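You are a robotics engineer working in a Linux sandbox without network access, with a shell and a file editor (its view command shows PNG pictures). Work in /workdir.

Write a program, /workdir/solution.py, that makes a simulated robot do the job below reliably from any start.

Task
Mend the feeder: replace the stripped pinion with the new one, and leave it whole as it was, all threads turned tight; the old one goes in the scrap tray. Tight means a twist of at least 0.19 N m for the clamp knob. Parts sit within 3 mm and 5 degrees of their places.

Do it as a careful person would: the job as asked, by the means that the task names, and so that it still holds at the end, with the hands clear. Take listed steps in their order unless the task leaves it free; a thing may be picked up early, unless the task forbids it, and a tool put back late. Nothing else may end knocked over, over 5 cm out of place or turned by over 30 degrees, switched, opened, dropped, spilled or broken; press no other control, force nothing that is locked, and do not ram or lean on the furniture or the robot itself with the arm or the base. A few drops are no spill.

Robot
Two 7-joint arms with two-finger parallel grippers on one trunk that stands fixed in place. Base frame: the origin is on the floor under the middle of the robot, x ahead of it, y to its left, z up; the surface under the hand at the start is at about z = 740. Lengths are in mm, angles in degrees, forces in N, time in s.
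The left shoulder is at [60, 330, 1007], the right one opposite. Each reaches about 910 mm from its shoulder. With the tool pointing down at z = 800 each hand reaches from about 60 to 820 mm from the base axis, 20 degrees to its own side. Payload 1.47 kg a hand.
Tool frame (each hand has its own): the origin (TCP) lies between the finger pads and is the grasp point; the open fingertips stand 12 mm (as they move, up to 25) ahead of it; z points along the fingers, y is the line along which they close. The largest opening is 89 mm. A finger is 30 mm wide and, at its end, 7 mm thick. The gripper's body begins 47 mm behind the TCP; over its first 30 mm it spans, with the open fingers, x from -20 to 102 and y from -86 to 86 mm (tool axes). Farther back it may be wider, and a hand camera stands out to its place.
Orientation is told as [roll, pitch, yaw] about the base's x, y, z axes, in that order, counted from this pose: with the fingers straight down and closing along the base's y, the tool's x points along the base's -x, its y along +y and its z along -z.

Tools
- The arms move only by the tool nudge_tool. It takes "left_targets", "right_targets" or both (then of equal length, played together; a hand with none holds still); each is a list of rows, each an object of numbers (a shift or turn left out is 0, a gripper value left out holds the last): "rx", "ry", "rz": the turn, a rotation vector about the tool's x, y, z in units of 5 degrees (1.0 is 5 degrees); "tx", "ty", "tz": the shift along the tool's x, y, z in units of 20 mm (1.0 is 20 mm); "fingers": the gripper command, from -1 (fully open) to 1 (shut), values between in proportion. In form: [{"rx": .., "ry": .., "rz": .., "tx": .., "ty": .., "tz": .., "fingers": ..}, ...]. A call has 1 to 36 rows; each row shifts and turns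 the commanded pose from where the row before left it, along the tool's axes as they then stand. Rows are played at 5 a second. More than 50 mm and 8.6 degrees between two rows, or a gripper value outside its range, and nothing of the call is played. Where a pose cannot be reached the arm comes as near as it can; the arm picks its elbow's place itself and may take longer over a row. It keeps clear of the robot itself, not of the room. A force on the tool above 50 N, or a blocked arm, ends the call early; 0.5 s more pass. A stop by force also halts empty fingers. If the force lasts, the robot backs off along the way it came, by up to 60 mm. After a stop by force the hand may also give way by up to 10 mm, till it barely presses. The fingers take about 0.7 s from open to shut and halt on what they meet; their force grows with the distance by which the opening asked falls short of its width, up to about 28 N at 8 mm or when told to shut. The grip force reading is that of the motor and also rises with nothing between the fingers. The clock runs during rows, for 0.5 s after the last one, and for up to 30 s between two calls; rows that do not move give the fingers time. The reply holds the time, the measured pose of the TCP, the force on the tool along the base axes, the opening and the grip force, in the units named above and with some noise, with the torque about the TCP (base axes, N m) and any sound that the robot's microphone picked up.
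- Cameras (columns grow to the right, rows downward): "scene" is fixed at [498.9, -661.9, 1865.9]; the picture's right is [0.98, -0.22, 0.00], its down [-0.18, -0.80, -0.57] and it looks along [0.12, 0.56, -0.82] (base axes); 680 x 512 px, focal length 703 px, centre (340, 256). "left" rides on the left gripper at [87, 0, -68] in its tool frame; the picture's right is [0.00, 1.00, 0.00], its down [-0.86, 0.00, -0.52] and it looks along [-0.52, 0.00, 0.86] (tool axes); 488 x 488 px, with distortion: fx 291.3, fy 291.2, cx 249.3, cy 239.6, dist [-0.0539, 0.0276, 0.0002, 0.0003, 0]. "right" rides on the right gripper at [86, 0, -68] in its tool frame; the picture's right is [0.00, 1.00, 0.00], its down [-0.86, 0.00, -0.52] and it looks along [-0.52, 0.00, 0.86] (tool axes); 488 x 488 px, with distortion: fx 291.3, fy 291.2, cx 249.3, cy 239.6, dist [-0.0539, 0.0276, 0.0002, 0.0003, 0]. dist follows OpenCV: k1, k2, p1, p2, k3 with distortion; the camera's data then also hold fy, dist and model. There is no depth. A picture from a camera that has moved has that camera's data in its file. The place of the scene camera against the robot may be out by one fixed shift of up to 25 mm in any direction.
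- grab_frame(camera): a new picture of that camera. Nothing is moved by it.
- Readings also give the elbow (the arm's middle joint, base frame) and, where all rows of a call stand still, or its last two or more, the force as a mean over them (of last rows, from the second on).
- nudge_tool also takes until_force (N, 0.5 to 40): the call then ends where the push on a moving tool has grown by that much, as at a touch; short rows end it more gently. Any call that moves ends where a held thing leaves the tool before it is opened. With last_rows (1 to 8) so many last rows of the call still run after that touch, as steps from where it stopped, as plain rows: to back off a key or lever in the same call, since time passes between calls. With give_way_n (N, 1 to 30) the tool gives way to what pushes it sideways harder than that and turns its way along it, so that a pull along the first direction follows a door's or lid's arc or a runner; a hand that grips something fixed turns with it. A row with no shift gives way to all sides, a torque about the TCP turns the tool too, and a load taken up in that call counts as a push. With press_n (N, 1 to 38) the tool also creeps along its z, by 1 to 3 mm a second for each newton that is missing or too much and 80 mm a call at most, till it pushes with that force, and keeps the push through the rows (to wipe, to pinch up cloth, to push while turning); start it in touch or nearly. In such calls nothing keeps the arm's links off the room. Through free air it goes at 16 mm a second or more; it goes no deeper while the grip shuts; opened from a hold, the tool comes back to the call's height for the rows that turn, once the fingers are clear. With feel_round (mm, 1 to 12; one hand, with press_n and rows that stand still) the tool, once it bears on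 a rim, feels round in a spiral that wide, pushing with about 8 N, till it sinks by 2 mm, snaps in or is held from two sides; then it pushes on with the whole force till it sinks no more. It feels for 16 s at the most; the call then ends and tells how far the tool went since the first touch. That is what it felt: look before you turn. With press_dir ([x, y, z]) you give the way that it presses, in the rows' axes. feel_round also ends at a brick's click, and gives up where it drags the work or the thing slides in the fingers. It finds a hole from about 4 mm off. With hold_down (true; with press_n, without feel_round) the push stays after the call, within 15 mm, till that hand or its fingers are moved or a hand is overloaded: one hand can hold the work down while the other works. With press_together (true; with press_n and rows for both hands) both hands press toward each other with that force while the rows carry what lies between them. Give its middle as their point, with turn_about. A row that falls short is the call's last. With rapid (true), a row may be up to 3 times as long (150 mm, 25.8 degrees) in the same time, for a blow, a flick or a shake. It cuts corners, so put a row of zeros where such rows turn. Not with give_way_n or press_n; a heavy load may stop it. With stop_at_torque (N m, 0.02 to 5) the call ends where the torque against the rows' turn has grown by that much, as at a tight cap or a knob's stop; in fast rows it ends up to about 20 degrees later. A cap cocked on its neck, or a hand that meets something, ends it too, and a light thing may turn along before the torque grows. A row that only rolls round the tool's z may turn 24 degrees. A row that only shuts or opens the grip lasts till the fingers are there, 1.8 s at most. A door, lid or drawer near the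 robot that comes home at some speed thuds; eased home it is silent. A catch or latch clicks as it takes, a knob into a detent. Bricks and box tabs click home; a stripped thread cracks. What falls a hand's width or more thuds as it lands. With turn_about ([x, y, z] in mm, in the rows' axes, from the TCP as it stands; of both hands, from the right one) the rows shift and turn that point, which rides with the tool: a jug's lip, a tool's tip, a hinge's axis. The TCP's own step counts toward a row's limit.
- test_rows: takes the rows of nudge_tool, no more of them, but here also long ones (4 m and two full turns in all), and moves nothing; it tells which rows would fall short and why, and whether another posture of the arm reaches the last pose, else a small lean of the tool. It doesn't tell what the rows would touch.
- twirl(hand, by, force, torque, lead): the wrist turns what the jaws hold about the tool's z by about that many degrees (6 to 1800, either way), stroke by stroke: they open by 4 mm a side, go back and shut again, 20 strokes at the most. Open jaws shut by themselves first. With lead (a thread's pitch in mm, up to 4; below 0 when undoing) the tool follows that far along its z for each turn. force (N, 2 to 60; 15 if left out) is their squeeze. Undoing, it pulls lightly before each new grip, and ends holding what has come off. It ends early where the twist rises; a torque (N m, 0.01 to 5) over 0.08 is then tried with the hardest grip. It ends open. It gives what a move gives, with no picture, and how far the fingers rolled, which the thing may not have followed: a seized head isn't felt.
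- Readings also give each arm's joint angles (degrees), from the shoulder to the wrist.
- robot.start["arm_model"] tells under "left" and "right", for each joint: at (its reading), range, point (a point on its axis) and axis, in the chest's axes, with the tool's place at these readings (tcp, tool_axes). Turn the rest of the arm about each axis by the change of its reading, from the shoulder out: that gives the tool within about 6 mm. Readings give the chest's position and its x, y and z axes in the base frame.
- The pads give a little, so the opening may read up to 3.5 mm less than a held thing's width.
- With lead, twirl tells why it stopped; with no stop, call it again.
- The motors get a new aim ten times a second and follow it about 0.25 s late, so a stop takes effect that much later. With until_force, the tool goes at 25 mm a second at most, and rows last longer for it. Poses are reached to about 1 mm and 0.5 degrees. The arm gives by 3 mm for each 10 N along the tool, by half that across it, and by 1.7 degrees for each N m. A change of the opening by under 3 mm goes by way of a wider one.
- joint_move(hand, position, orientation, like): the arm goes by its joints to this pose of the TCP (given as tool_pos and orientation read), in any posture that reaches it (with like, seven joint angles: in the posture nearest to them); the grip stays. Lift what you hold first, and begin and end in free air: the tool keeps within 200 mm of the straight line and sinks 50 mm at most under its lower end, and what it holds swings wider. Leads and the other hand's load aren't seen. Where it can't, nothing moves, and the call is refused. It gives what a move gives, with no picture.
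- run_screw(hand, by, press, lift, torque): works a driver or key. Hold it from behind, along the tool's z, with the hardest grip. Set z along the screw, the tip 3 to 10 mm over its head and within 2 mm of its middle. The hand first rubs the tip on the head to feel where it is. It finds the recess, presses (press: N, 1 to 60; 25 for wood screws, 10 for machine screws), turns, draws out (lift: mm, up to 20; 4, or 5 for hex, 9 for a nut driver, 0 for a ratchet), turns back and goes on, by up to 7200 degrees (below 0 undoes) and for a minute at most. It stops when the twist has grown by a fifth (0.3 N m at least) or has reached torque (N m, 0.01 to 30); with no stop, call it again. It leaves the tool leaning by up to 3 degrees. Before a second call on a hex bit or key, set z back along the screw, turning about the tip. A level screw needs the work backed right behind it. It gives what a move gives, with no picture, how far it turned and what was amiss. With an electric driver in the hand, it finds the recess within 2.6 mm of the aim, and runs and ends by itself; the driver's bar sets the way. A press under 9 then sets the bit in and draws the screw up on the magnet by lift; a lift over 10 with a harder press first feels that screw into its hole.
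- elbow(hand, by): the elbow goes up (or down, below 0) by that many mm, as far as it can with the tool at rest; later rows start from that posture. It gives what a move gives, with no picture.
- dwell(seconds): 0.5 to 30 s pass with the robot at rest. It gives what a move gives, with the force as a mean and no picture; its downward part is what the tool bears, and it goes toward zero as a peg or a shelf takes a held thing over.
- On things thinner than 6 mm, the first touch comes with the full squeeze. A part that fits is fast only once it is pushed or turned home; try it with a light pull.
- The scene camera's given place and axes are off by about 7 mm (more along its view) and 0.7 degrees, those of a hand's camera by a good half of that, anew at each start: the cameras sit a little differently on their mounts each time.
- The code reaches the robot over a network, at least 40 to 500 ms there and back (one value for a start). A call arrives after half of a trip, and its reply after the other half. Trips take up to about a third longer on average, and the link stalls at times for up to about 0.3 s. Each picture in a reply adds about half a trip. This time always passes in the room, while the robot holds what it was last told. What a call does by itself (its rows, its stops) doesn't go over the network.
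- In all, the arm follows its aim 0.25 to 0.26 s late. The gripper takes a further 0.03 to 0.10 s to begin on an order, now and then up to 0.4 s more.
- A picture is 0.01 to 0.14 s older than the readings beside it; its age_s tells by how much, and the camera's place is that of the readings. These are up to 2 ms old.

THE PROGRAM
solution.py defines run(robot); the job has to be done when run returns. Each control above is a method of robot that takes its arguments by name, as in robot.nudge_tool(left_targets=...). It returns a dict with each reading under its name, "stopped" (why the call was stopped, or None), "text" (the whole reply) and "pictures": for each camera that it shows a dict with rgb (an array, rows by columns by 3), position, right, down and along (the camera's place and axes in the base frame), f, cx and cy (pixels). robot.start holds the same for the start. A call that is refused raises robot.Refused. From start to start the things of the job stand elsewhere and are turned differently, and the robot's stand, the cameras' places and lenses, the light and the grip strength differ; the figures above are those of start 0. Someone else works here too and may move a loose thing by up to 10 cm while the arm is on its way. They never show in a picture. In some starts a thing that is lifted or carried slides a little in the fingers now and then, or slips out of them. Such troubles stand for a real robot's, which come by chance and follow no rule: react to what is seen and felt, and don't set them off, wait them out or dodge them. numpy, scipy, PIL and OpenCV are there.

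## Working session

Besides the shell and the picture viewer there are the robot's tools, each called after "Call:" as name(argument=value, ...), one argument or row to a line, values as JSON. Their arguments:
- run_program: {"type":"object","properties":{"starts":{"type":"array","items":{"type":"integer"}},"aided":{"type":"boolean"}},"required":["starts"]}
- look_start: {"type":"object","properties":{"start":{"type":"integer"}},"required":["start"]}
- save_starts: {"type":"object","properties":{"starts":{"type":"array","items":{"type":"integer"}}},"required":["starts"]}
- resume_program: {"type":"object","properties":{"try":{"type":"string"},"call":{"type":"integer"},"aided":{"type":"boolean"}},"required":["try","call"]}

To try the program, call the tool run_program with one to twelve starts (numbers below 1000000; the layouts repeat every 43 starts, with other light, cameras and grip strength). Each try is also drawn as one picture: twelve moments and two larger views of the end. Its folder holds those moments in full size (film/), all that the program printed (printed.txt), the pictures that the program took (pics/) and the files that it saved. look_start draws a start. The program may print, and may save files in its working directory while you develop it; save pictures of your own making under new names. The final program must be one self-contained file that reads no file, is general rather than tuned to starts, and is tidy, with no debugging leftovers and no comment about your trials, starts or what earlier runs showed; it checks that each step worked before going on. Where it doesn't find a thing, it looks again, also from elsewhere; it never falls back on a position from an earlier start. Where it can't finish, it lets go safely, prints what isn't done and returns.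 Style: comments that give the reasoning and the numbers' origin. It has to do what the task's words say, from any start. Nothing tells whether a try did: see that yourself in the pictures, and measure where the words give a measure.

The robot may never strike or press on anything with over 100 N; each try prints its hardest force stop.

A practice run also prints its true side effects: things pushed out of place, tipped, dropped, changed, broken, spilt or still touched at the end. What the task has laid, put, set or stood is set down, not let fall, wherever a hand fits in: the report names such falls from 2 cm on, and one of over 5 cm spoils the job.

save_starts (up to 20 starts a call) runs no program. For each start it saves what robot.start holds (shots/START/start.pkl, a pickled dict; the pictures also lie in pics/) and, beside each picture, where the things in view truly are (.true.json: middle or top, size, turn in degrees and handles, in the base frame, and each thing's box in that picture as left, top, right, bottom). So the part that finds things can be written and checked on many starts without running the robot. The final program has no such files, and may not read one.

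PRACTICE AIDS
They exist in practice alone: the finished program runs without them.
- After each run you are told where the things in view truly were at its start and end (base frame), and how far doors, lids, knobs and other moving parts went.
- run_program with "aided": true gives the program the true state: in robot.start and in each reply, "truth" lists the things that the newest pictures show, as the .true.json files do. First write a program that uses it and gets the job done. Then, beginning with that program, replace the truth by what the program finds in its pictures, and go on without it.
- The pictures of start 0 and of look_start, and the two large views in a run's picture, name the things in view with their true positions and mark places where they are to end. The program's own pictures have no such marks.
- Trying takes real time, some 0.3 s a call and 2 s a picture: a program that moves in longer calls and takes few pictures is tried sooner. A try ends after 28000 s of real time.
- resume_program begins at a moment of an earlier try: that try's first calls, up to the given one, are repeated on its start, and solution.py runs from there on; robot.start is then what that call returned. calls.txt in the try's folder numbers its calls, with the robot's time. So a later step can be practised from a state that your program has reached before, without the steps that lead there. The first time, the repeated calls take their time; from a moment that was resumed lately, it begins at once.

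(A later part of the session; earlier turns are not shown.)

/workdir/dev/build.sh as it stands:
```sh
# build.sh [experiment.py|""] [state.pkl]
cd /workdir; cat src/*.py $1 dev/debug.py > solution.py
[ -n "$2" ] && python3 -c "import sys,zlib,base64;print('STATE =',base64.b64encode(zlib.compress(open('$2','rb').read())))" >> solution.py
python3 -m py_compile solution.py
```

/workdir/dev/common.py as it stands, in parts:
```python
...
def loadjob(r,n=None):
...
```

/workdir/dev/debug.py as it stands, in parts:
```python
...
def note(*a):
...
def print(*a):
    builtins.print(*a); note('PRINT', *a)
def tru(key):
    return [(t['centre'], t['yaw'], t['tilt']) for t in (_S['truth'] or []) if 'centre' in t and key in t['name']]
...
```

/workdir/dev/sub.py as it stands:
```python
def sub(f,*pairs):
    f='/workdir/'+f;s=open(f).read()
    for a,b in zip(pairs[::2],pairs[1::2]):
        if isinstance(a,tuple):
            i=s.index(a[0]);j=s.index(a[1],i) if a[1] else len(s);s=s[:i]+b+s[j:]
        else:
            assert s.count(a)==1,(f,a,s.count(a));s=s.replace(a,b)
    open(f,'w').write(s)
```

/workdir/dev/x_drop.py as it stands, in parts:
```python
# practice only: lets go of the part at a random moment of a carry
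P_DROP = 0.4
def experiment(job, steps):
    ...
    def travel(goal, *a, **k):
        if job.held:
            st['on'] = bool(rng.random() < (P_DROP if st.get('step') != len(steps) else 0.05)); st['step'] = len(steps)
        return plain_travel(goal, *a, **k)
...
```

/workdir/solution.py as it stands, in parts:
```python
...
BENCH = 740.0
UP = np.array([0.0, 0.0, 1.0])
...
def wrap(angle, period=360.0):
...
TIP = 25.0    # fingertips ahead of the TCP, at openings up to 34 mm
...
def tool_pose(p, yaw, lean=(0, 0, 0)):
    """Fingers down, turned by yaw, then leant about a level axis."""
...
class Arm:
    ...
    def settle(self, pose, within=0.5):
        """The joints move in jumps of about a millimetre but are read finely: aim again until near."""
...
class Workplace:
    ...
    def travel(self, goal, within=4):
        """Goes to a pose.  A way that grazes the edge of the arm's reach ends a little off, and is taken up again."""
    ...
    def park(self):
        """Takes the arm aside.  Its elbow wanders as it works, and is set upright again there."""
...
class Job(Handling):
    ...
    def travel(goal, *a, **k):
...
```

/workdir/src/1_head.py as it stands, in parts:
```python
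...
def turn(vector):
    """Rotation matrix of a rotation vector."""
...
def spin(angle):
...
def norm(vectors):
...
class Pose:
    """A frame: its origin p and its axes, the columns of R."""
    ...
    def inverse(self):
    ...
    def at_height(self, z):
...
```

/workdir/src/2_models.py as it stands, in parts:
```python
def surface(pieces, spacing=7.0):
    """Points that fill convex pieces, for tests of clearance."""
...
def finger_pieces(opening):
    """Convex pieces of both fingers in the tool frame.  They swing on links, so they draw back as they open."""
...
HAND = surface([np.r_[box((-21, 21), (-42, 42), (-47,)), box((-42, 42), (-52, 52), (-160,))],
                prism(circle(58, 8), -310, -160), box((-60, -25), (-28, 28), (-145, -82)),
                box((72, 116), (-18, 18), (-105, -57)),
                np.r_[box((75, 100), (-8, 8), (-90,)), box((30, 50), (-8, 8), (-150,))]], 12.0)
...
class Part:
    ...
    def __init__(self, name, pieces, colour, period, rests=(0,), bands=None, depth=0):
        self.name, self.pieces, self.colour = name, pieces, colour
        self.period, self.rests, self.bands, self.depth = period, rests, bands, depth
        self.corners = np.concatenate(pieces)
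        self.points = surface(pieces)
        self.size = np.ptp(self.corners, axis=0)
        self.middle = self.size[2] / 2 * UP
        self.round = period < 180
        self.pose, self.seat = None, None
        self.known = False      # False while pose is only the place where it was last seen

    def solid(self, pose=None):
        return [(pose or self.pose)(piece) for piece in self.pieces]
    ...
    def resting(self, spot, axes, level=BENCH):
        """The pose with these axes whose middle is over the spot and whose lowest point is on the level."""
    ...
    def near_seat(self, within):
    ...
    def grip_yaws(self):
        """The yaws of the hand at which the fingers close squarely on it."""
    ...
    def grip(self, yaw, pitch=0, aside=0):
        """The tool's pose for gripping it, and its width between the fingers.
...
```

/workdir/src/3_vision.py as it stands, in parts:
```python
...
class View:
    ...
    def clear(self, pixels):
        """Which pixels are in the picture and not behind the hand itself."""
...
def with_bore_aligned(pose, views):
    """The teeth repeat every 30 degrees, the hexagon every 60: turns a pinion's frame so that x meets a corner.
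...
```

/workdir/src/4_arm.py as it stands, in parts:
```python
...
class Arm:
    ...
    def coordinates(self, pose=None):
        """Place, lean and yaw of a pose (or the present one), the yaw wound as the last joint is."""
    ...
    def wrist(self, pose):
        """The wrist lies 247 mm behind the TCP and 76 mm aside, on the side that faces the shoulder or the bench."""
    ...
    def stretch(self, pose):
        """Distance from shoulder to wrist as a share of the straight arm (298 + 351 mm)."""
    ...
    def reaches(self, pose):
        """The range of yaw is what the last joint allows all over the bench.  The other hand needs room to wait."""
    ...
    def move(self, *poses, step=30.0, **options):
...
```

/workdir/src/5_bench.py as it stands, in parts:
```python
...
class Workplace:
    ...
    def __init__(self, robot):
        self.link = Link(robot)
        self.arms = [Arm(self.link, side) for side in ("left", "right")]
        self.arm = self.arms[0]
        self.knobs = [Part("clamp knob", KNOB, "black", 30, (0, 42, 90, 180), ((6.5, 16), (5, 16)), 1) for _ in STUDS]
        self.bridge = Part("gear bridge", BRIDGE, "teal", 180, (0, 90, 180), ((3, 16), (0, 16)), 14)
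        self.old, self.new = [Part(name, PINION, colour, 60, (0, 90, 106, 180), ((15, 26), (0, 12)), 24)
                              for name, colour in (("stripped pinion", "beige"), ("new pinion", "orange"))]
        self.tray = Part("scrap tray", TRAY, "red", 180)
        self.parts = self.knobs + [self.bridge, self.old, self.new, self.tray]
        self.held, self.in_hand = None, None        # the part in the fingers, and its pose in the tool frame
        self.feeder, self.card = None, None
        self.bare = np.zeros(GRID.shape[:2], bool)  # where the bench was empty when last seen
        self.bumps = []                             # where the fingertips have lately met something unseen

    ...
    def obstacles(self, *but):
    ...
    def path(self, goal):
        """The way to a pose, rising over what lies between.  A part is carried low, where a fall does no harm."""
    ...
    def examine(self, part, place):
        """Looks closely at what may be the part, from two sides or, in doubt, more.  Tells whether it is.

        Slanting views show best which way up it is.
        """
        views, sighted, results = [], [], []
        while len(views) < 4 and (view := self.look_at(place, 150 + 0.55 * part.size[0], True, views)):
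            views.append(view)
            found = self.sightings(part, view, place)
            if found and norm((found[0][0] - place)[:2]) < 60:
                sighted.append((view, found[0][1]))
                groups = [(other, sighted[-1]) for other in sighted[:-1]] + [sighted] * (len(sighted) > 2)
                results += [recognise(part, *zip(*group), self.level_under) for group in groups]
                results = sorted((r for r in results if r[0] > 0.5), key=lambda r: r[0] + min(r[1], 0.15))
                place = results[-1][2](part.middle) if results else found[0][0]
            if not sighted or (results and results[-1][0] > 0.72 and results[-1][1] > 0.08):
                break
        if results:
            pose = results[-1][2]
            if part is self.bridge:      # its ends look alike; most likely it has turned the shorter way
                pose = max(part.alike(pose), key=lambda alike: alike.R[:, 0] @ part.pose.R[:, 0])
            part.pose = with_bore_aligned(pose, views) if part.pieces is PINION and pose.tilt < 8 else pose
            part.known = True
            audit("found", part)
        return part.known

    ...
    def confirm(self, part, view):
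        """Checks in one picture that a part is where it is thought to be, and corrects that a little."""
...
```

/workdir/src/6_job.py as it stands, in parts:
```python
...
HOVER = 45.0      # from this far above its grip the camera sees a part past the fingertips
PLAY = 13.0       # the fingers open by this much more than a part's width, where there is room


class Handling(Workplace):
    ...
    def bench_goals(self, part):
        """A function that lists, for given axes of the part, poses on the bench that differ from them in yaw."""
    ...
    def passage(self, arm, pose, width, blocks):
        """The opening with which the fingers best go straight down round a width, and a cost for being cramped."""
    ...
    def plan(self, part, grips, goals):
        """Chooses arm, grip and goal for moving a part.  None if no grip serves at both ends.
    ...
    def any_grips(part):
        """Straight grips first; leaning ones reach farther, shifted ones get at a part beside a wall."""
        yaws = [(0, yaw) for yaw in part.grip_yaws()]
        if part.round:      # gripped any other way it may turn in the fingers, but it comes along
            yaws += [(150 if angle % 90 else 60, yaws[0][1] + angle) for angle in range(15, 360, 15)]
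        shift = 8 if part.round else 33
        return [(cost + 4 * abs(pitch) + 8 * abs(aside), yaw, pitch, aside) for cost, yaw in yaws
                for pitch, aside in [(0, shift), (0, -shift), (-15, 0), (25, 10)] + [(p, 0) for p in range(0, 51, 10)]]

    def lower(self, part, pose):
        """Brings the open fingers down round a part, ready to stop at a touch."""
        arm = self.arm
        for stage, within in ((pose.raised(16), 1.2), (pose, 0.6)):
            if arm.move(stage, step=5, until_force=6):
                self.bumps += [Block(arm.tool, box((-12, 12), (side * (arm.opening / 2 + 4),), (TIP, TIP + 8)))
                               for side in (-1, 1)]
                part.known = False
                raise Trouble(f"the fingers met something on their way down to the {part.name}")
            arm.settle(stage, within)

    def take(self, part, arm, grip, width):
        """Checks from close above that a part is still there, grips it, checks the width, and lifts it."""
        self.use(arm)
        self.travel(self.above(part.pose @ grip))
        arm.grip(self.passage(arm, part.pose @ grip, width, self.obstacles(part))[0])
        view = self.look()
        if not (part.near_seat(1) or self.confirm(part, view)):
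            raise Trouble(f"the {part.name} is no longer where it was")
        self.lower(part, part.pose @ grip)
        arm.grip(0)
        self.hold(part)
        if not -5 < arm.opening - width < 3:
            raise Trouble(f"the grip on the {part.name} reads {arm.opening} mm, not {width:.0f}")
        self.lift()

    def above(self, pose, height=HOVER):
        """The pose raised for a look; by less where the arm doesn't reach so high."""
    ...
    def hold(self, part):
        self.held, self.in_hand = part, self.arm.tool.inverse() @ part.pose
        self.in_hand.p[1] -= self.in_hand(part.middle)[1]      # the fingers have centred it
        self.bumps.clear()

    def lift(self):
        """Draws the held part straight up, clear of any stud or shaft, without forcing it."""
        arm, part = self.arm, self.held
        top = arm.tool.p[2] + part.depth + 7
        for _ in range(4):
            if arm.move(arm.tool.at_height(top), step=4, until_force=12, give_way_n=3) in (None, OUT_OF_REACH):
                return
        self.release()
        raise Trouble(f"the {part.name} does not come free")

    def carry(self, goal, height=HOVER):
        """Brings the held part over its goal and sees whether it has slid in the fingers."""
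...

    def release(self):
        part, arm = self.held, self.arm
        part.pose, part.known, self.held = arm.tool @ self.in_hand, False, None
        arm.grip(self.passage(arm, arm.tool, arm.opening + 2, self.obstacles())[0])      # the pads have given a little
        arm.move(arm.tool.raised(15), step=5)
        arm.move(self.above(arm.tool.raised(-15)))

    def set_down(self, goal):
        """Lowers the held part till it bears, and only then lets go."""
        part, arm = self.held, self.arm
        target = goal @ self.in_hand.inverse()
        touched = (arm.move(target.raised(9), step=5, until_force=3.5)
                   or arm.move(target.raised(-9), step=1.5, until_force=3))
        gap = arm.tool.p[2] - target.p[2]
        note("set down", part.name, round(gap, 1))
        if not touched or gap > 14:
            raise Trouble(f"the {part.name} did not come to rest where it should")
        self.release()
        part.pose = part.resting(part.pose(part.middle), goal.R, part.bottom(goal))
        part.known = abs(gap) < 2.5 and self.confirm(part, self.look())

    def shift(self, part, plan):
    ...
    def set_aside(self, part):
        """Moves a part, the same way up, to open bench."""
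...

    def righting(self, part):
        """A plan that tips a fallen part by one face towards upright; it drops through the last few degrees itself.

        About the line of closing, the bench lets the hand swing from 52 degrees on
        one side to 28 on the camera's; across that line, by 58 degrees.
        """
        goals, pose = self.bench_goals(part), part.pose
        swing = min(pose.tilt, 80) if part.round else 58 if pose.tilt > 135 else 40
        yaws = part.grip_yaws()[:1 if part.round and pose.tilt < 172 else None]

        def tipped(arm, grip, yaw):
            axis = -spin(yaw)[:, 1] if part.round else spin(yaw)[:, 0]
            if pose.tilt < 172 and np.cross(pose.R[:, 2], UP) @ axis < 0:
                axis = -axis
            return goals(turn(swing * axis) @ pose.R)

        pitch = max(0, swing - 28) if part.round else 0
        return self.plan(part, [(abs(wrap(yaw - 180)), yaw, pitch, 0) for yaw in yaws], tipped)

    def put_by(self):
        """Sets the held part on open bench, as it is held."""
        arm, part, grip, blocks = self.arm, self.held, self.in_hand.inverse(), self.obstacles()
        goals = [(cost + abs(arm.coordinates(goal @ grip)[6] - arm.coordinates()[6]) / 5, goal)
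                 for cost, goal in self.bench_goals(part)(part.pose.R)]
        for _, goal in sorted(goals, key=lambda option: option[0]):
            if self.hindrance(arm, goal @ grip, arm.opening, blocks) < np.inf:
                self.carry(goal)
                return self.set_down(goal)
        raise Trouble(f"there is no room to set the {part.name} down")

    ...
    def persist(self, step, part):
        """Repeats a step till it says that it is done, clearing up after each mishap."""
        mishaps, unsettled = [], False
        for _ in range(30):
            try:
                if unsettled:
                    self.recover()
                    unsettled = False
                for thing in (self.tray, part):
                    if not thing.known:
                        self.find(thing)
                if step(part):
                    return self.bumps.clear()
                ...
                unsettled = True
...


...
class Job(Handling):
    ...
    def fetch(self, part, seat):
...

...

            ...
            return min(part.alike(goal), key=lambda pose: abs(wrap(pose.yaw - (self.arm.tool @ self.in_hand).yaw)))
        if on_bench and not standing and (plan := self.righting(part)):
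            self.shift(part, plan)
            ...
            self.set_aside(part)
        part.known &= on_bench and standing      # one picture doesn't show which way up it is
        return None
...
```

```bash
cd /workdir/runs && for s in 47 51 52 53; do echo == $s; sed -n '/STEP putting the bridge/,$p' 022_start$s/log.txt | grep 'INJECT\|dropped\|found\|plan\|set down' | head -9 | sed 's/  */ /g; s/\.0\([],]\)/\1/g' | cut -c1-170; done;  for s in 13 56; do grep -m1 -B4 'no longer' 022_start$s/log.txt | sed 's/  */ /g' | cut -c1-200; done
```

```text
== 47
[200 680s] plan gear bridge 3 right [451.93 44.09 768. 0. -0. 0. -89.97] [605.02 -99.99 855.85 0. -0. 0. -90.11]
[210 693s] INJECT drop gear bridge row 9
[212 697s] dropped near [579.1 -74.6 882.6]
[225 721s] found gear bridge true ([540, -43, 753], -95, 90) err [0.2 0.1 0. ] yaw -0.6 tilt 90.0
[242 764s] found gear bridge true ([507, -34, 753], -95, 90) err [ 0.4 -0. 0. ] yaw -0.5 tilt 90.0
[242 764s] plan gear bridge 105 left [507.36 -34. 770. 0. 0. -0. 264.5 ] [480.06 165.47 768.12 16.59 -36.4 0. 294.5 ]
[256 787s] set down gear bridge -0.3
[274 832s] found gear bridge true ([500, 176, 753], -65, 90) err [0.1 0.1 0. ] yaw 0.1 tilt 90.0
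[274 832s] plan gear bridge 65 left [500.06 176.08 770. -0. 0. 0. 115.11] [430.11 -14.64 768.12 16.98 -36.22 0. 115.11]
== 51
[223 812s] plan gear bridge 2 left [539.59 31.1 768.04 -0. 0. 0. 98.45] [ 444.84 -138.95 765.09 -3.52 -0.52 0. 98.45]
[236 844s] set down gear bridge 0.7
[251 869s] found gear bridge true ([445, -141, 748], -82, 180) err [-0.1 0. 0. ] yaw 0.6 tilt 180.0
[251 869s] plan gear bridge 2 left [ 444.89 -140.95 767. 0. -0. 0. 98.58] [440. 50. 767. 0. -0. 0. 98.58]
[265 903s] set down gear bridge -0.2
[280 925s] found gear bridge true ([441, 49, 748], -82, 180) err [-0.3 0. 0. ] yaw 0.3 tilt 180.0
[280 925s] plan gear bridge 11 left [440.74 49. 767. 0. -0. 0. 98.32] [420. 225. 767. 0. -0. 0. 128.32]
[293 956s] set down gear bridge 0.0
[308 977s] found gear bridge no truth [420.71 224.84 748. ] 128 180
== 52
[231 775s] found gear bridge true ([514, -48, 753], -94, 90) err [-0.4 -0.2 0. ] yaw 0.0 tilt 90.0
[231 775s] plan gear bridge 173 left [513.56 -48.25 770. -0. -0. 0. 86.01] [470.18 145.21 768.12 17.54 -35.95 0. 116.01]
[250 806s] set down gear bridge -0.0
[265 825s] found gear bridge true ([489, 155, 753], -63, 90) err [0.2 0.5 0. ] yaw -0.0 tilt 90.0
[265 825s] plan gear bridge 63 left [489.15 155.52 770. -0. 0. 0. 116.96] [420.26 -19.95 768.12 18.13 -35.65 0. 116.96]
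[279 850s] set down gear bridge -0.4
[294 869s] found gear bridge true ([440, -9, 753], -61, 90) err [-0.1 -0.2 0. ] yaw -0.4 tilt 90.0
[294 869s] plan gear bridge 61 left [439.89 -9.16 770. 0. 0. -0. 118.64] [475.41 134.76 768.12 19.17 -35.11 0. 118.64]
[315 900s] set down gear bridge 0.1
== 53
[161 654s] plan gear bridge 20 left [432.29 -64.47 768. 0. -0. 0. 89.85] [655.02 50.23 855.84 0. -0. 0. 89.99]
[172 672s] INJECT drop gear bridge row 13
[174 678s] dropped near [656. 50.6 879.8]
[187 706s] found gear bridge true ([632, 40, 818], -91, 0) err [-0.8 0.2 0.4] yaw -0.0 tilt 2.9
[203 753s] found gear bridge true ([618, 88, 812], -91, 15) err [ 0.5 0.2 -0.4] yaw -0.3 tilt 12.9
[218 791s] found gear bridge true ([618, 88, 812], -91, 15) err [ 0.3 0.1 -0.1] yaw -0.4 tilt 13.5
[233 828s] found gear bridge true ([585, 85, 753], -93, 90) err [ 0.1 -0.4 0.5] yaw 0.0 tilt 86.4
[249 867s] found gear bridge true ([567, 84, 753], -93, 90) err [ 0. -0.2 0. ] yaw 0.3 tilt 90.0
[249 867s] plan gear bridge 239 left [567.02 83.76 770. -0. 0. 0. 87.26] [440.91 64.48 768.12 1.91 39.95 -0. 87.26]
[208 812s] found new pinion true ([537.0, -4.0, 753.0], -168.0, 0) err [0.1 0.5 0. ] yaw -0.1 tilt 0.0
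[208 812s] plan new pinion 264 right [ 537.06 -3.51 780. 0. -0. 0. -198.11] [ 605.03 30.28 837.86 0. -0. 0. -240.05]
[212 821s] confirm new pinion v039 0.49 [ 0.4 -0.31 0. ]
[212 821s] confirmed new pinion true ([537.0, -4.0, 753.0], -168.0, 0) err [0.1 0.5 0. ] yaw -0.1 tilt 0.0
[212 821s] PRINT Trying again: the new pinion is no longer where it was.
[191 695s] found new pinion true ([543.0, -1.0, 753.0], -161.0, 0) err [-0. 0.2 0. ] yaw 0.1 tilt 0.0
[191 695s] plan new pinion 236 right [ 542.96 -0.76 780. 0. -0. 0. -175.94] [ 475. -10. 780. 0. -0. 0. -175.94]
[195 710s] confirm new pinion v033 0.34 [-0.14 -0.01 0. ]
[195 710s] confirmed new pinion true ([543.0, -1.0, 753.0], -161.0, 0) err [-0. 0.2 0. ] yaw 0.1 tilt 0.0
[195 710s] PRINT Trying again: the new pinion is no longer where it was.
```

```bash
cd /workdir/dev && python3 - <<'E'
from sub import sub
sub('src/5_bench.py','((3, 16), (0, 16)), 14)','((3, 16), (0, 8)), 14)',
'''            part.pose = with_bore_aligned(''','''            part.unmoved = bool(part.pose) and norm(pose.p - part.pose.p) < 3
            part.pose = with_bore_aligned(''')
sub('src/2_models.py','''last seen
''','''last seen
        self.unmoved = False    # a search has found it just where it was thought to be
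''')
sub('src/6_job.py',
'if not (part.near_seat(1) or self.confirm(part, view)):','if not (part.near_seat(1) or self.confirm(part, view) or part.unmoved):      # a wall may hide it from here',
'''        self.bumps.clear()

    def lift''','''        self.bumps.clear()
        part.unmoved = False

    def lift''',
('    def release(self):','    def set_down'),'''    def release(self):
        """Lets go, and draws the fingers out lengthwise.  A finger that lies under the part has little room to open."""
        part, arm = self.held, self.arm
        part.pose, part.known, self.held = arm.tool @ self.in_hand, False, None
        width = arm.opening + 2      # the pads have given a little
        arm.grip(width + 5 if abs(arm.tool.R[2, 1]) > 0.3 else self.passage(arm, arm.tool, width, self.obstacles())[0])
        top = self.above(arm.tool).p[2]
        arm.move(arm.tool @ Pose([0, 0, -20]), step=4)
        arm.move(arm.tool.at_height(top))

''')
E
cat > t12.py <<'E'
from common import *
job=loadjob((22,51),223)
p=job.bridge
p.pose=p.resting(np.array([445,-141,740.]),spin(-82)@turn([180,0,0])); p.known=True
print(job.righting(p))
for yaw in p.grip_yaws():
    tool,w=p.grip(yaw); grip=p.pose.inverse()@tool
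    for c,g in list(job.bench_goals(p)(turn(58*spin(yaw)[:,0])@p.pose.R))[:4]:
        T=g@grip
        print(round(c),T.p,[(a.reaches(T),round(a.stretch(T),2),round(a.coordinates(T)[6]),round(a.wrist(T)[2])) for a in job.arms],T(HAND)[:,2].min().round(1),T(surface(finger_pieces(w)))[:,2].min().round(1))
E
python3 t12.py; sed -n '/STEP taking the bridge/,/STEP putting the old/p' ../runs/022_start51/log.txt | grep 'dropped\|found' | cut -c1-150; ls ../runs/022_start5[12]/state*
```

```text
plan gear bridge 170 left [ 445. -141.  773.    0.   -0.    0.   98.] [ 452.94 -120.34  768.51  -53.78   21.73    0.    158.  ]
(<common.Arm object at 0x7fc3a67fb620>, <common.Pose object at 0x7fc3a50bcd70>, np.float64(26.000000000000032), <common.Pose object at 0x7fc3a50bcef0>)
0 [ 424.01 -142.95  768.51] [(np.True_, np.float64(0.72), 278, 881), (np.True_, np.float64(0.36), -82, 846)] 757.8 738.3
0 [ 428.29 -153.05  768.51] [(np.False_, np.float64(0.9), 308, 900), (np.True_, np.float64(0.36), -52, 840)] 757.8 738.3
0 [ 437.06 -159.66  768.51] [(np.False_, np.float64(1.07), 338, 919), (np.False_, np.float64(0.41), -22, 868)] 757.8 738.3
0 [ 447.95 -160.99  768.51] [(np.False_, np.float64(1.19), 8, 943), (np.False_, np.float64(0.57), -352, 890)] 757.8 738.3
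0 [ 465.99 -137.05  768.51] [(np.False_, np.float64(1.08), 98, 920), (np.True_, np.float64(0.95), -262, 955)] 757.8 738.3
0 [ 461.71 -126.95  768.51] [(np.True_, np.float64(0.92), 128, 901), (np.True_, np.float64(0.95), -232, 960)] 757.8 738.3
0 [ 452.94 -120.34  768.51] [(np.True_, np.float64(0.74), 158, 883), (np.True_, np.float64(0.89), -202, 934)] 757.8 738.3
0 [ 442.05 -119.01  768.51] [(np.True_, np.float64(0.61), 188, 858), (np.True_, np.float64(0.77), -172, 912)] 757.8 738.3
[132 632s]    dropped near [463.4  24.8 810.2]
[145 656s]    found gear bridge true ([540.0, 31.0, 751.0], -82.0, 177) err [-0.4  0.1  0. ] yaw 0.5 tilt 176.4
../runs/022_start51/state0.pkl
../runs/022_start51/state118.pkl
../runs/022_start51/state145.pkl
../runs/022_start51/state165.pkl
../runs/022_start51/state223.pkl
../runs/022_start51/state55.pkl
../runs/022_start51/state89.pkl
../runs/022_start52/state0.pkl
../runs/022_start52/state109.pkl
../runs/022_start52/state134.pkl
../runs/022_start52/state185.pkl
../runs/022_start52/state214.pkl
../runs/022_start52/state53.pkl
../runs/022_start52/state78.pkl
```

```bash
cd /workdir && printf '\ndef experiment(job, steps):\n    job.bridge.known = False\n    return steps[:1]\n' > dev/x_one.py && bash dev/build.sh dev/x_one.py runs/022_start51/state223.pkl
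```

```text
(no output)
```

Call:
resume_program(
  try="022_start51",
  call=223,
  aided=true,
)

```text
start 51: the program ran to its end; ended at 2422 s after 857 calls; force stops 0; side effects: none; picture: runs/023_start51/film.png
truly, at the start (base frame, mm): new pinion middle [738.0, 118.0, 753.0], turned 46.0 degrees; gear bridge middle [655.0, 50.0, 836.0], turned -90.0 degrees; clamp knob middle [655.0, 116.0, 843.0], turned -90.0 degrees; clamp knob middle [655.0, -16.0, 843.0], turned -90.0 degrees; stripped pinion middle [655.0, 80.0, 811.0], turned -90.0 degrees; scrap tray top [677.0, -160.0, 744.0], turned -121.0 degrees; scrap tray middle [677.0, -160.0, 755.0], turned -121.0 degrees
truly, at the end (base frame, mm): new pinion middle [655.0, 80.0, 811.0], turned 30.0 degrees; gear bridge middle [490.0, -111.0, 748.0], turned 72.0 degrees; clamp knob middle [551.0, 111.0, 748.0], turned -95.0 degrees; clamp knob middle [584.0, -27.0, 753.0], turned -60.0 degrees; stripped pinion middle [677.0, -159.0, 757.0], turned -90.0 degrees; scrap tray top [677.0, -160.0, 744.0], turned -121.0 degrees
Stopped because it did not come to an end. Not done: putting the bridge back.
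```

```bash
cd /workdir/runs; d=$(ls -d 023*); echo $d; grep 'found\|plan\|set down\|EVENT\|PRINT' $d/log.txt | head -30 | sed 's/  */ /g; s/\.0\([],]\)/\1/g' | cut -c1-200
```

```text
023_start51
[10 831s] found gear bridge true ([540, 31, 751], -82, 177) err [-0.2 0. 0.5] yaw 0.4 tilt 176.3
[10 831s] plan gear bridge 138 left [539.8 30.78 776.45 0. -0. 0. 98.44] [ 453.02 -120.38 770.09 -53.94 21.32 0. 158.44]
[24 860s] set down gear bridge 1.3
[39 886s] found gear bridge true ([442, -146, 748], -24, 180) err [-0.2 0. 0. ] yaw -0.5 tilt 180.0
[39 886s] plan gear bridge 102 left [ 441.81 -145.97 773. 0. 0. -0. 155.54] [458.78 24.3 768.51 -52.8 24.01 0. 155.54]
[58 918s] set down gear bridge 3.3
[71 938s] found gear bridge true ([447, 0, 748], -24, 180) err [ 0.3 -0.4 0. ] yaw 0.4 tilt 180.0
[71 938s] plan gear bridge 101 left [447.32 -0.4 773. 0. -0. 0. 156.42] [ 453.48 -130.57 768.51 -53.16 23.21 0. 156.42]
[84 964s] set down gear bridge 2.6
[99 1002s] found gear bridge true ([439, -164, 748], -25, 180) err [-0.1 0.6 0. ] yaw 0.3 tilt 180.0
[99 1002s] plan gear bridge 102 left [ 438.87 -163.35 773. 0. -0. 0. 155.29] [458.86 4.26 768.51 -52.69 24.24 0. 155.29]
[113 1027s] set down gear bridge 3.0
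[128 1061s] found gear bridge no truth [449.21 -18.85 748. ] 155 180
[128 1061s] plan gear bridge 103 left [449.21 -18.85 773. 0. -0. 0. 154.95] [ 453.98 -140.79 768.51 -52.55 24.56 0. 154.95]
[146 1102s] set down gear bridge 3.6
[161 1139s] found gear bridge true ([444, -167, 748], -26, 180) err [-0.2 -0.1 0. ] yaw -0.2 tilt 180.0
[161 1139s] plan gear bridge 104 left [ 443.79 -167.13 773. -0. 0. 0. 153.77] [459.37 -0.98 768.51 -52.03 25.63 0. 153.77]
[177 1166s] set down gear bridge 3.0
[192 1200s] found gear bridge true ([448, -24, 748], -26, 180) err [0.6 0. 0. ] yaw -0.1 tilt 180.0
[192 1200s] plan gear bridge 104 left [448.56 -23.99 773. 0. -0. 0. 153.86] [ 459.34 -165.97 768.51 -52.07 25.56 0. 153.86]
[207 1229s] set down gear bridge 3.0
[224 1276s] found gear bridge true ([447, -192, 748], -27, 180) err [-0.3 -0.3 0. ] yaw -0.2 tilt 180.0
[224 1276s] plan gear bridge 122 right [ 446.7 -192.34 773. 0. 0. -0. -207.18] [ 438.51 -27.18 768.51 -48.74 -31.44 0. -147.18]
[239 1306s] set down gear bridge 3.4
[252 1327s] found gear bridge true ([453, -49, 748], 33, 180) err [0.1 0. 0. ] yaw -0.2 tilt 180.0
[252 1327s] plan gear bridge 110 right [ 453.05 -48.99 773. 0. -0. 0. -147.21] [ 438.52 -182.18 768.51 -48.76 -31.41 0. -147.21]
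[265 1351s] set down gear bridge 3.7
[278 1372s] found gear bridge true ([454, -204, 748], 33, 180) err [ 0.1 -0.7 0. ] yaw -0.4 tilt 180.0
[278 1372s] plan gear bridge 109 right [ 454.07 -204.71 773. 0. -0. 0. -147.37] [ 438.57 -12.15 768.51 -48.85 -31.27 0. -147.37]
[293 1399s] set down gear bridge 3.2
```

```bash
cd /workdir && sed -i 's/for _ in range(30):/for _ in range(4):/' src/6_job.py && bash dev/build.sh dev/x_one.py runs/022_start52/state214.pkl; python3 - <<'E'
import sys;sys.path.insert(0,'dev')
from sub import sub
sub('src/6_job.py','''        for _ in range(4):
            try:''','''        for _ in range(30):
            try:''')
E
```

```text
(no output)
```

Call:
resume_program(
  try="022_start52",
  call=214,
  aided=true,
)

```text
start 52: the program ran to its end; ended at 885 s after 82 calls; force stops 0; side effects: none; picture: runs/024_start52/film.png
truly, at the start (base frame, mm): new pinion middle [737.0, -169.0, 753.0], turned 31.0 degrees; gear bridge middle [605.0, -100.0, 836.0], turned -90.0 degrees; clamp knob middle [605.0, -34.0, 843.0], turned -90.0 degrees; clamp knob middle [605.0, -166.0, 843.0], turned -90.0 degrees; stripped pinion middle [605.0, -70.0, 811.0], turned -90.0 degrees; scrap tray top [620.0, -304.0, 744.0], turned -102.0 degrees; pad packet middle [675.0, 160.0, 751.0], turned -100.0 degrees; yellow relay middle [555.0, 295.0, 753.0], turned -84.0 degrees; terminal block middle [555.0, 355.0, 751.0], turned -94.0 degrees; fan cover middle [690.0, 345.0, 752.0], turned -88.0 degrees; terminal block middle [555.0, 410.0, 751.0], turned -85.0 degrees; leaflet middle [881.0, -45.0, 873.0], turned -88.0 degrees
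truly, at the end (base frame, mm): new pinion middle [605.0, -70.0, 811.0], turned 30.0 degrees; gear bridge middle [606.0, -99.0, 836.0], turned -90.0 degrees; clamp knob middle [595.0, 49.0, 748.0], turned -29.0 degrees; clamp knob middle [500.0, -159.0, 748.0], turned -7.0 degrees; stripped pinion middle [618.0, -304.0, 757.0], turned -90.0 degrees; scrap tray top [620.0, -304.0, 744.0], turned -102.0 degrees; scrap tray middle [620.0, -304.0, 755.0], turned -102.0 degrees; leaflet middle [881.0, -45.0, 873.0], turned -88.0 degrees; pad packet middle [675.0, 160.0, 751.0], turned -100.0 degrees; terminal block middle [555.0, 410.0, 751.0], turned -85.0 degrees; terminal block middle [555.0, 355.0, 751.0], turned -94.0 degrees; yellow relay middle [555.0, 295.0, 753.0], turned -84.0 degrees
The feeder is mended.
```

```bash
cd /workdir/runs; d=$(ls -d 024*); echo $d; grep 'found\|plan\|set down\|EVENT\|PRINT' $d/log.txt | head -30 | sed 's/  */ /g; s/\.0\([],]\)/\1/g' | cut -c1-200
```

```text
024_start52
[10 749s] found gear bridge true ([534, -49, 753], -94, 90) err [-0.3 -0.3 0. ] yaw 0.1 tilt 90.0
[27 792s] found gear bridge true ([514, -50, 753], -94, 90) err [ 0.1 -0. 0. ] yaw 0.1 tilt 90.0
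[27 792s] plan gear bridge 124 left [514.13 -50.04 774. -0. -0. 0. 86.15] [467.88 144.05 771.19 17.63 -35.91 0. 116.15]
[42 819s] set down gear bridge -0.5
[57 839s] found gear bridge true ([475, 148, 748], -64, 0) err [0.5 0. 0. ] yaw -0.2 tilt 0.0
[57 839s] plan gear bridge 31 right [475.54 148.02 768. 0. -0. 0. -64.18] [605.08 -99.72 856.28 0. -0. 0. -89.96]
[82 884s] PRINT The feeder is mended.
```

```bash
cd /workdir/dev && python3 - <<'E'
from sub import sub
sub('src/6_job.py',
('    def righting(self, part):','    def put_by'),'''    def tip_up(self, part):
        """Tips a fallen part by one face towards upright; it drops through the last degrees itself.

        About the line of closing, the bench lets the hand swing from 52 degrees on one side to 28 on the
        camera's.  The bridge has to go across that line, and topples off its side at 20 degrees.
        Tells whether there was a way.
        """
        goals, pose = self.bench_goals(part), part.pose
        swing = min(pose.tilt, 80 if part.round else 40)
        pitch = max(0, swing - 28) if part.round else 0
        yaws = part.grip_yaws()[:1 if part.round and pose.tilt < 172 else None]

        def tipped(arm, grip, yaw):
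            axis = -spin(yaw)[:, 1] if part.round else spin(yaw)[:, 0]
            if pose.tilt < 172 and np.cross(pose.R[:, 2], UP) @ axis < 0:
                axis = -axis
            return goals(turn(swing * axis) @ pose.R)

        if plan := self.plan(part, [(abs(wrap(yaw - 180)), yaw, pitch, 0) for yaw in yaws], tipped):
            self.shift(part, plan)
        return bool(plan)

    def turn_over(self, part):
        """Gets the bridge off its back: one hand holds it out level, the other takes it from the opposite side.

        Tells whether there was a way.
        """
        def held_out(arm, grip, _):
            return [(0, tool_pose(MEETING, 180, [-90 * arm.sign, 0, 0]) @ grip.inverse())]

        if not (plan := self.plan(part, [(0, yaw, 0, 30) for yaw in part.grip_yaws()], held_out)):
            return False
        holder, grip, width, goal = plan
        other = next(arm for arm in self.arms if arm is not holder)
        self.take(part, holder, grip, width)
        self.carry(goal, 0)
        grasp = holder.tool @ Pose(self.in_hand.p + [30, 0, part.bands[0][0] + TIP], turn([180, 0, 0]))
        part.pose, self.held, self.arm = holder.tool @ self.in_hand, None, other
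        with contextlib.suppress(Trouble):      # then the first hand keeps it
            self.travel(grasp @ Pose([0, 0, -70]))
            other.grip(width + 2 * PLAY)
            if not other.move(grasp, step=5, until_force=5):
                other.settle(grasp)
                other.grip(0)
                if abs(other.opening - width) < 5:
                    holder, other = other, holder
        self.arm = other
        other.grip(width + 2 * PLAY)
        other.move(other.tool @ Pose([0, 0, -70]), step=10)
        self.park()
        self.arm = holder
        self.hold(part)
        self.travel(tool_pose(MEETING, 180).at_height(BENCH + 130), within=30)
        part.pose = holder.tool @ self.in_hand
        self.put_by()
        return True

''',
'''where there is room
''','''where there is room
MEETING = [430, 0, BENCH + 180]      # between the arms, where level hands are clear of bench and feeder
''',
('        if on_bench and not standing and (plan := self.righting','        part.known &='),'''        stand_up = self.turn_over if part is self.bridge and part.pose.tilt > 135 else self.tip_up
        if standing or not (on_bench and stand_up(part)):
            self.set_aside(part)
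''',
('        shift = 8 if part.round else 33','    def lower'),'''        ways = ([(0, side * aside) for aside in ([8] if part.round else range(4, 45, 4)) for side in (-1, 1)]
                + [(pitch, 0) for pitch in (-15, *range(0, 51, 10))] + [(25, 10)])
        return [(cost + 4 * abs(pitch) + 8 * abs(aside), yaw, pitch, aside)
                for cost, yaw in yaws for pitch, aside in ways]

''')
E
cd ..; bash dev/build.sh dev/x_one.py runs/022_start51/state223.pkl; sed -i 's/for _ in range(30):/for _ in range(4):/' solution.py
```

```text
(no output)
```

Call:
resume_program(
  try="022_start51",
  call=223,
  aided=true,
)

```text
start 51: the program ran to its end; ended at 977 s after 86 calls; force stops 0; side effects: none; picture: runs/025_start51/film.png
truly, at the start (base frame, mm): new pinion middle [738.0, 118.0, 753.0], turned 46.0 degrees; gear bridge middle [655.0, 50.0, 836.0], turned -90.0 degrees; clamp knob middle [655.0, 116.0, 843.0], turned -90.0 degrees; clamp knob middle [655.0, -16.0, 843.0], turned -90.0 degrees; stripped pinion middle [655.0, 80.0, 811.0], turned -90.0 degrees; scrap tray top [677.0, -160.0, 744.0], turned -121.0 degrees; scrap tray middle [677.0, -160.0, 755.0], turned -121.0 degrees
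truly, at the end (base frame, mm): new pinion middle [655.0, 80.0, 811.0], turned 30.0 degrees; gear bridge middle [655.0, 50.0, 836.0], turned -90.0 degrees; clamp knob middle [551.0, 111.0, 748.0], turned -95.0 degrees; clamp knob middle [584.0, -27.0, 753.0], turned -60.0 degrees; leaflet middle [923.0, 9.0, 873.0], turned -93.0 degrees; pad packet middle [725.0, 310.0, 751.0], turned -100.0 degrees; yellow relay middle [605.0, 445.0, 753.0], turned -84.0 degrees
The feeder is mended.
```

```bash
cd /workdir/runs; d=$(ls -d 025*); grep 'found\|plan\|set down\|EVENT\|PRINT\|Error' $d/log.txt | head -30 | sed 's/  */ /g; s/\.0\([],]\)/\1/g' | cut -c1-200; sed -n '/^1[7-9] /,/^5[0-9] /p' $d/trace.txt | grep -v 'dwell\|pic\|##' | head -32 | cut -c1-190
```

```text
[10 830s] found gear bridge true ([540, 31, 751], -82, 177) err [-0.4 -0.3 0.4] yaw 0.5 tilt 176.4
[10 830s] plan gear bridge 18 left [535.25 60.16 776.38 -0. 0. 0. 98.47] [430. 0. 920. -90. -0. 0. 180.]
[39 899s] set down gear bridge -0.3
[54 921s] found gear bridge true ([444, -140, 748], 0, 0) err [ 0. -0.2 0. ] yaw -0.1 tilt 0.0
[54 921s] plan gear bridge 61 left [ 444.02 -140.18 768. 0. -0. 0. 179.92] [654.92 50.25 856.3 0. -0. 0. 89.99]
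[86 976s] PRINT The feeder is mended.
17 845.2 nudge l targ=4 forc=6 [534.9,59.3,775.8] [0.1,-0.3,98.5] [0.3,-0.1,0.3] [0.01,0.04,0.01] 38.9 0.1 J [8, 32, 23, 109, -19, 42, -39] 
18 846.3 nudge l targ=1 [535.5,61.2,777.6] [0.0,-0.3,98.5] [0.2,0.3,-0.1] [0.01,0.03,-0.01] 38.9 0.1 J [8, 32, 23, 110, -19, 42, -39] 
19 847.4 nudge l targ=1 [535.0,60.1,775.9] [0.0,-0.3,98.5] [-0.2,0.5,-0.4] [0.01,0.0,0.01] 38.9 0.0 J [8, 32, 23, 110, -19, 42, -39] 
20 848.8 nudge l targ=1 [535.1,60.0,776.4] [-0.3,0.2,98.1] [-0.4,-0.9,0.8] [-0.02,0.02,0.02] 26.4 21.7 J [8, 32, 24, 110, -19, 41, -40] 
21 850.8 nudge l targ=6 forc=12 n=3 [534.9,60.3,797.2] [-0.3,0.1,98.1] [-0.2,-0.3,0.0] [0.01,-0.03,-0.03] 26.4 21.1 J [7, 30, 25, 110, -17, 44, -41] 
22 856.1 nudge l targ=21 [430.3,-0.8,919.9] [89.8,0.3,-179.4] [0.1,0.5,-0.7] [0.0,0.01,0.01] 26.4 21.2 J [-59, 66, 80, 139, 70, 27, -64] 
25 862.7 nudge r targ=19 [495.0,-112.0,921.1] [-90.5,0.4,-179.3] [-0.7,0.4,0.1] [0.02,-0.02,-0.02] 32.4 0.0 J [3, 25, -8, 126, 88, 96, -62] 
26 864.0 nudge r targ=1 [494.8,-112.1,921.1] [-90.5,0.4,-179.4] [1.1,0.1,0.0] [0.0,-0.01,-0.01] 52.6 0.1 J [3, 25, -8, 127, 88, 96, -62] 
27 867.7 nudge r targ=14 forc=5 [494.2,-44.3,919.6] [-90.5,0.4,-179.4] [0.3,0.3,-0.1] [-0.05,0.01,0.0] 52.6 0.0 J [8, 25, -3, 126, 95, 89, -62] 
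28 868.8 nudge r targ=1 [493.5,-43.4,919.2] [-90.1,0.0,-179.4] [0.3,-0.6,0.2] [0.0,0.05,-0.01] 52.6 0.1 J [9, 25, -3, 127, 95, 89, -62] 
29 870.7 nudge r targ=1 [493.7,-43.5,919.7] [-90.2,0.0,-179.4] [-0.4,-0.8,0.4] [-0.08,0.08,0.04] 26.1 20.6 J [9, 25, -3, 127, 95, 89, -62] 
30 872.0 nudge l targ=1 [430.5,-0.7,919.7] [89.7,0.3,-179.4] [-0.8,0.1,1.1] [-0.02,-0.02,0.01] 52.5 0.2 J [-59, 66, 80, 139, 70, 27, -64] 
31 874.4 nudge l targ=8 [430.0,70.1,920.4] [89.6,0.3,-179.4] [-1.0,-0.3,0.1] [-0.02,0.02,-0.03] 52.5 0.0 J [-72, 59, 78, 143, 60, 38, -56] 
32 879.4 nudge l targ=20 [320.5,400.8,1029.8] [0.6,0.1,89.8] [0.3,0.1,-0.1] [-0.03,-0.02,-0.01] 52.5 0.1 J [-144, 54, 146, 140, -26, 89, -75] 
33 883.9 joint l posi=[320.0, 400.0, 1030.0] orie=[0, 0, 90] like=[-15, -42, 0, 142, 0, 80, -105] [319.9,399.7,1030.4] [0.1,0.1,90.2] [0.7,-0.5,1.0] [0.01,-0.01,-0.03] 52.5 0.0 J [-13, -42, 
34 888.0 nudge r targ=16 [429.4,-0.1,869.4] [0.2,-0.1,-179.9] [-0.7,-0.6,0.6] [0.02,-0.02,-0.01] 26.1 21.3 J [45, 12, -3, 119, 1, 49, 41] 
35 891.2 nudge r targ=11 [474.5,-141.2,818.4] [0.1,0.1,-180.0] [-0.4,0.4,-0.4] [-0.02,-0.04,0.01] 26.1 20.6 J [33, 11, -8, 131, 2, 38, 23] 
38 895.9 nudge r targ=9 forc=3.5 [478.2,-139.1,778.8] [0.1,0.1,-179.9] [0.5,-0.2,-0.4] [-0.01,-0.03,-0.01] 26.1 21.6 J [32, 17, -8, 131, 4, 32, 22] 
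39 898.6 nudge r targ=13 forc=3 [476.9,-140.0,768.4] [0.2,-0.6,-179.7] [0.4,0.5,-0.1] [-0.02,-0.01,-0.02] 26.1 20.8 J [32, 18, -7, 131, 4, 32, 21] stopped in row 9 (right hand): the force on
40 899.8 nudge r targ=1 [476.9,-139.8,768.6] [0.5,-0.2,-179.7] [-0.5,-0.4,0.1] [-0.01,0.01,0.01] 41.6 0.1 J [32, 18, -8, 131, 4, 32, 22] 
41 901.9 nudge r targ=6 [477.2,-140.5,788.9] [0.5,-0.2,-179.7] [0.3,0.1,-0.1] [0.01,0.0,0.0] 41.6 0.0 J [32, 15, -8, 131, 3, 35, 22] 
42 903.0 nudge r targ=1 [477.4,-141.2,812.6] [0.5,-0.2,-179.7] [-1.0,0.0,0.3] [-0.01,-0.02,-0.02] 41.6 0.1 J [32, 12, -8, 130, 2, 38, 23] 
45 907.6 nudge r targ=8 [480.8,-131.5,945.5] [-0.3,0.0,-165.1] [0.4,0.4,0.7] [0.01,0.01,0.02] 41.6 0.0 J [32, 0, -7, 120, 0, 59, 10] 
46 909.1 nudge r targ=1 [480.9,-131.5,945.5] [-0.3,0.0,-165.1] [-1.2,-0.3,0.2] [0.04,0.02,0.02] 88.8 0.1 J [32, 0, -7, 120, 0, 59, 10] 
49 913.2 nudge r targ=5 [513.6,-125.2,890.2] [0.2,-17.7,-164.7] [0.3,0.7,-0.5] [0.03,-0.01,0.02] 88.8 0.0 J [29, 24, -7, 97, 5, 77, 5] 
```

```bash
cd /workdir && sed -i 's/^P_DROP = 0.4/P_DROP = 0.55/; s/else 0.05))/else 0.2))/' dev/x_drop.py && python3 - <<'E'
import sys;sys.path.insert(0,'dev')
from sub import sub
sub('dev/debug.py',"    builtins.print(*a); note('PRINT', *a)","    note('PRINT', *a)\n    if 'Trying' not in a[0]: builtins.print(a[0].split('; ')[0])")
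E
bash dev/build.sh dev/x_drop.py
```

```text
(no output)
```

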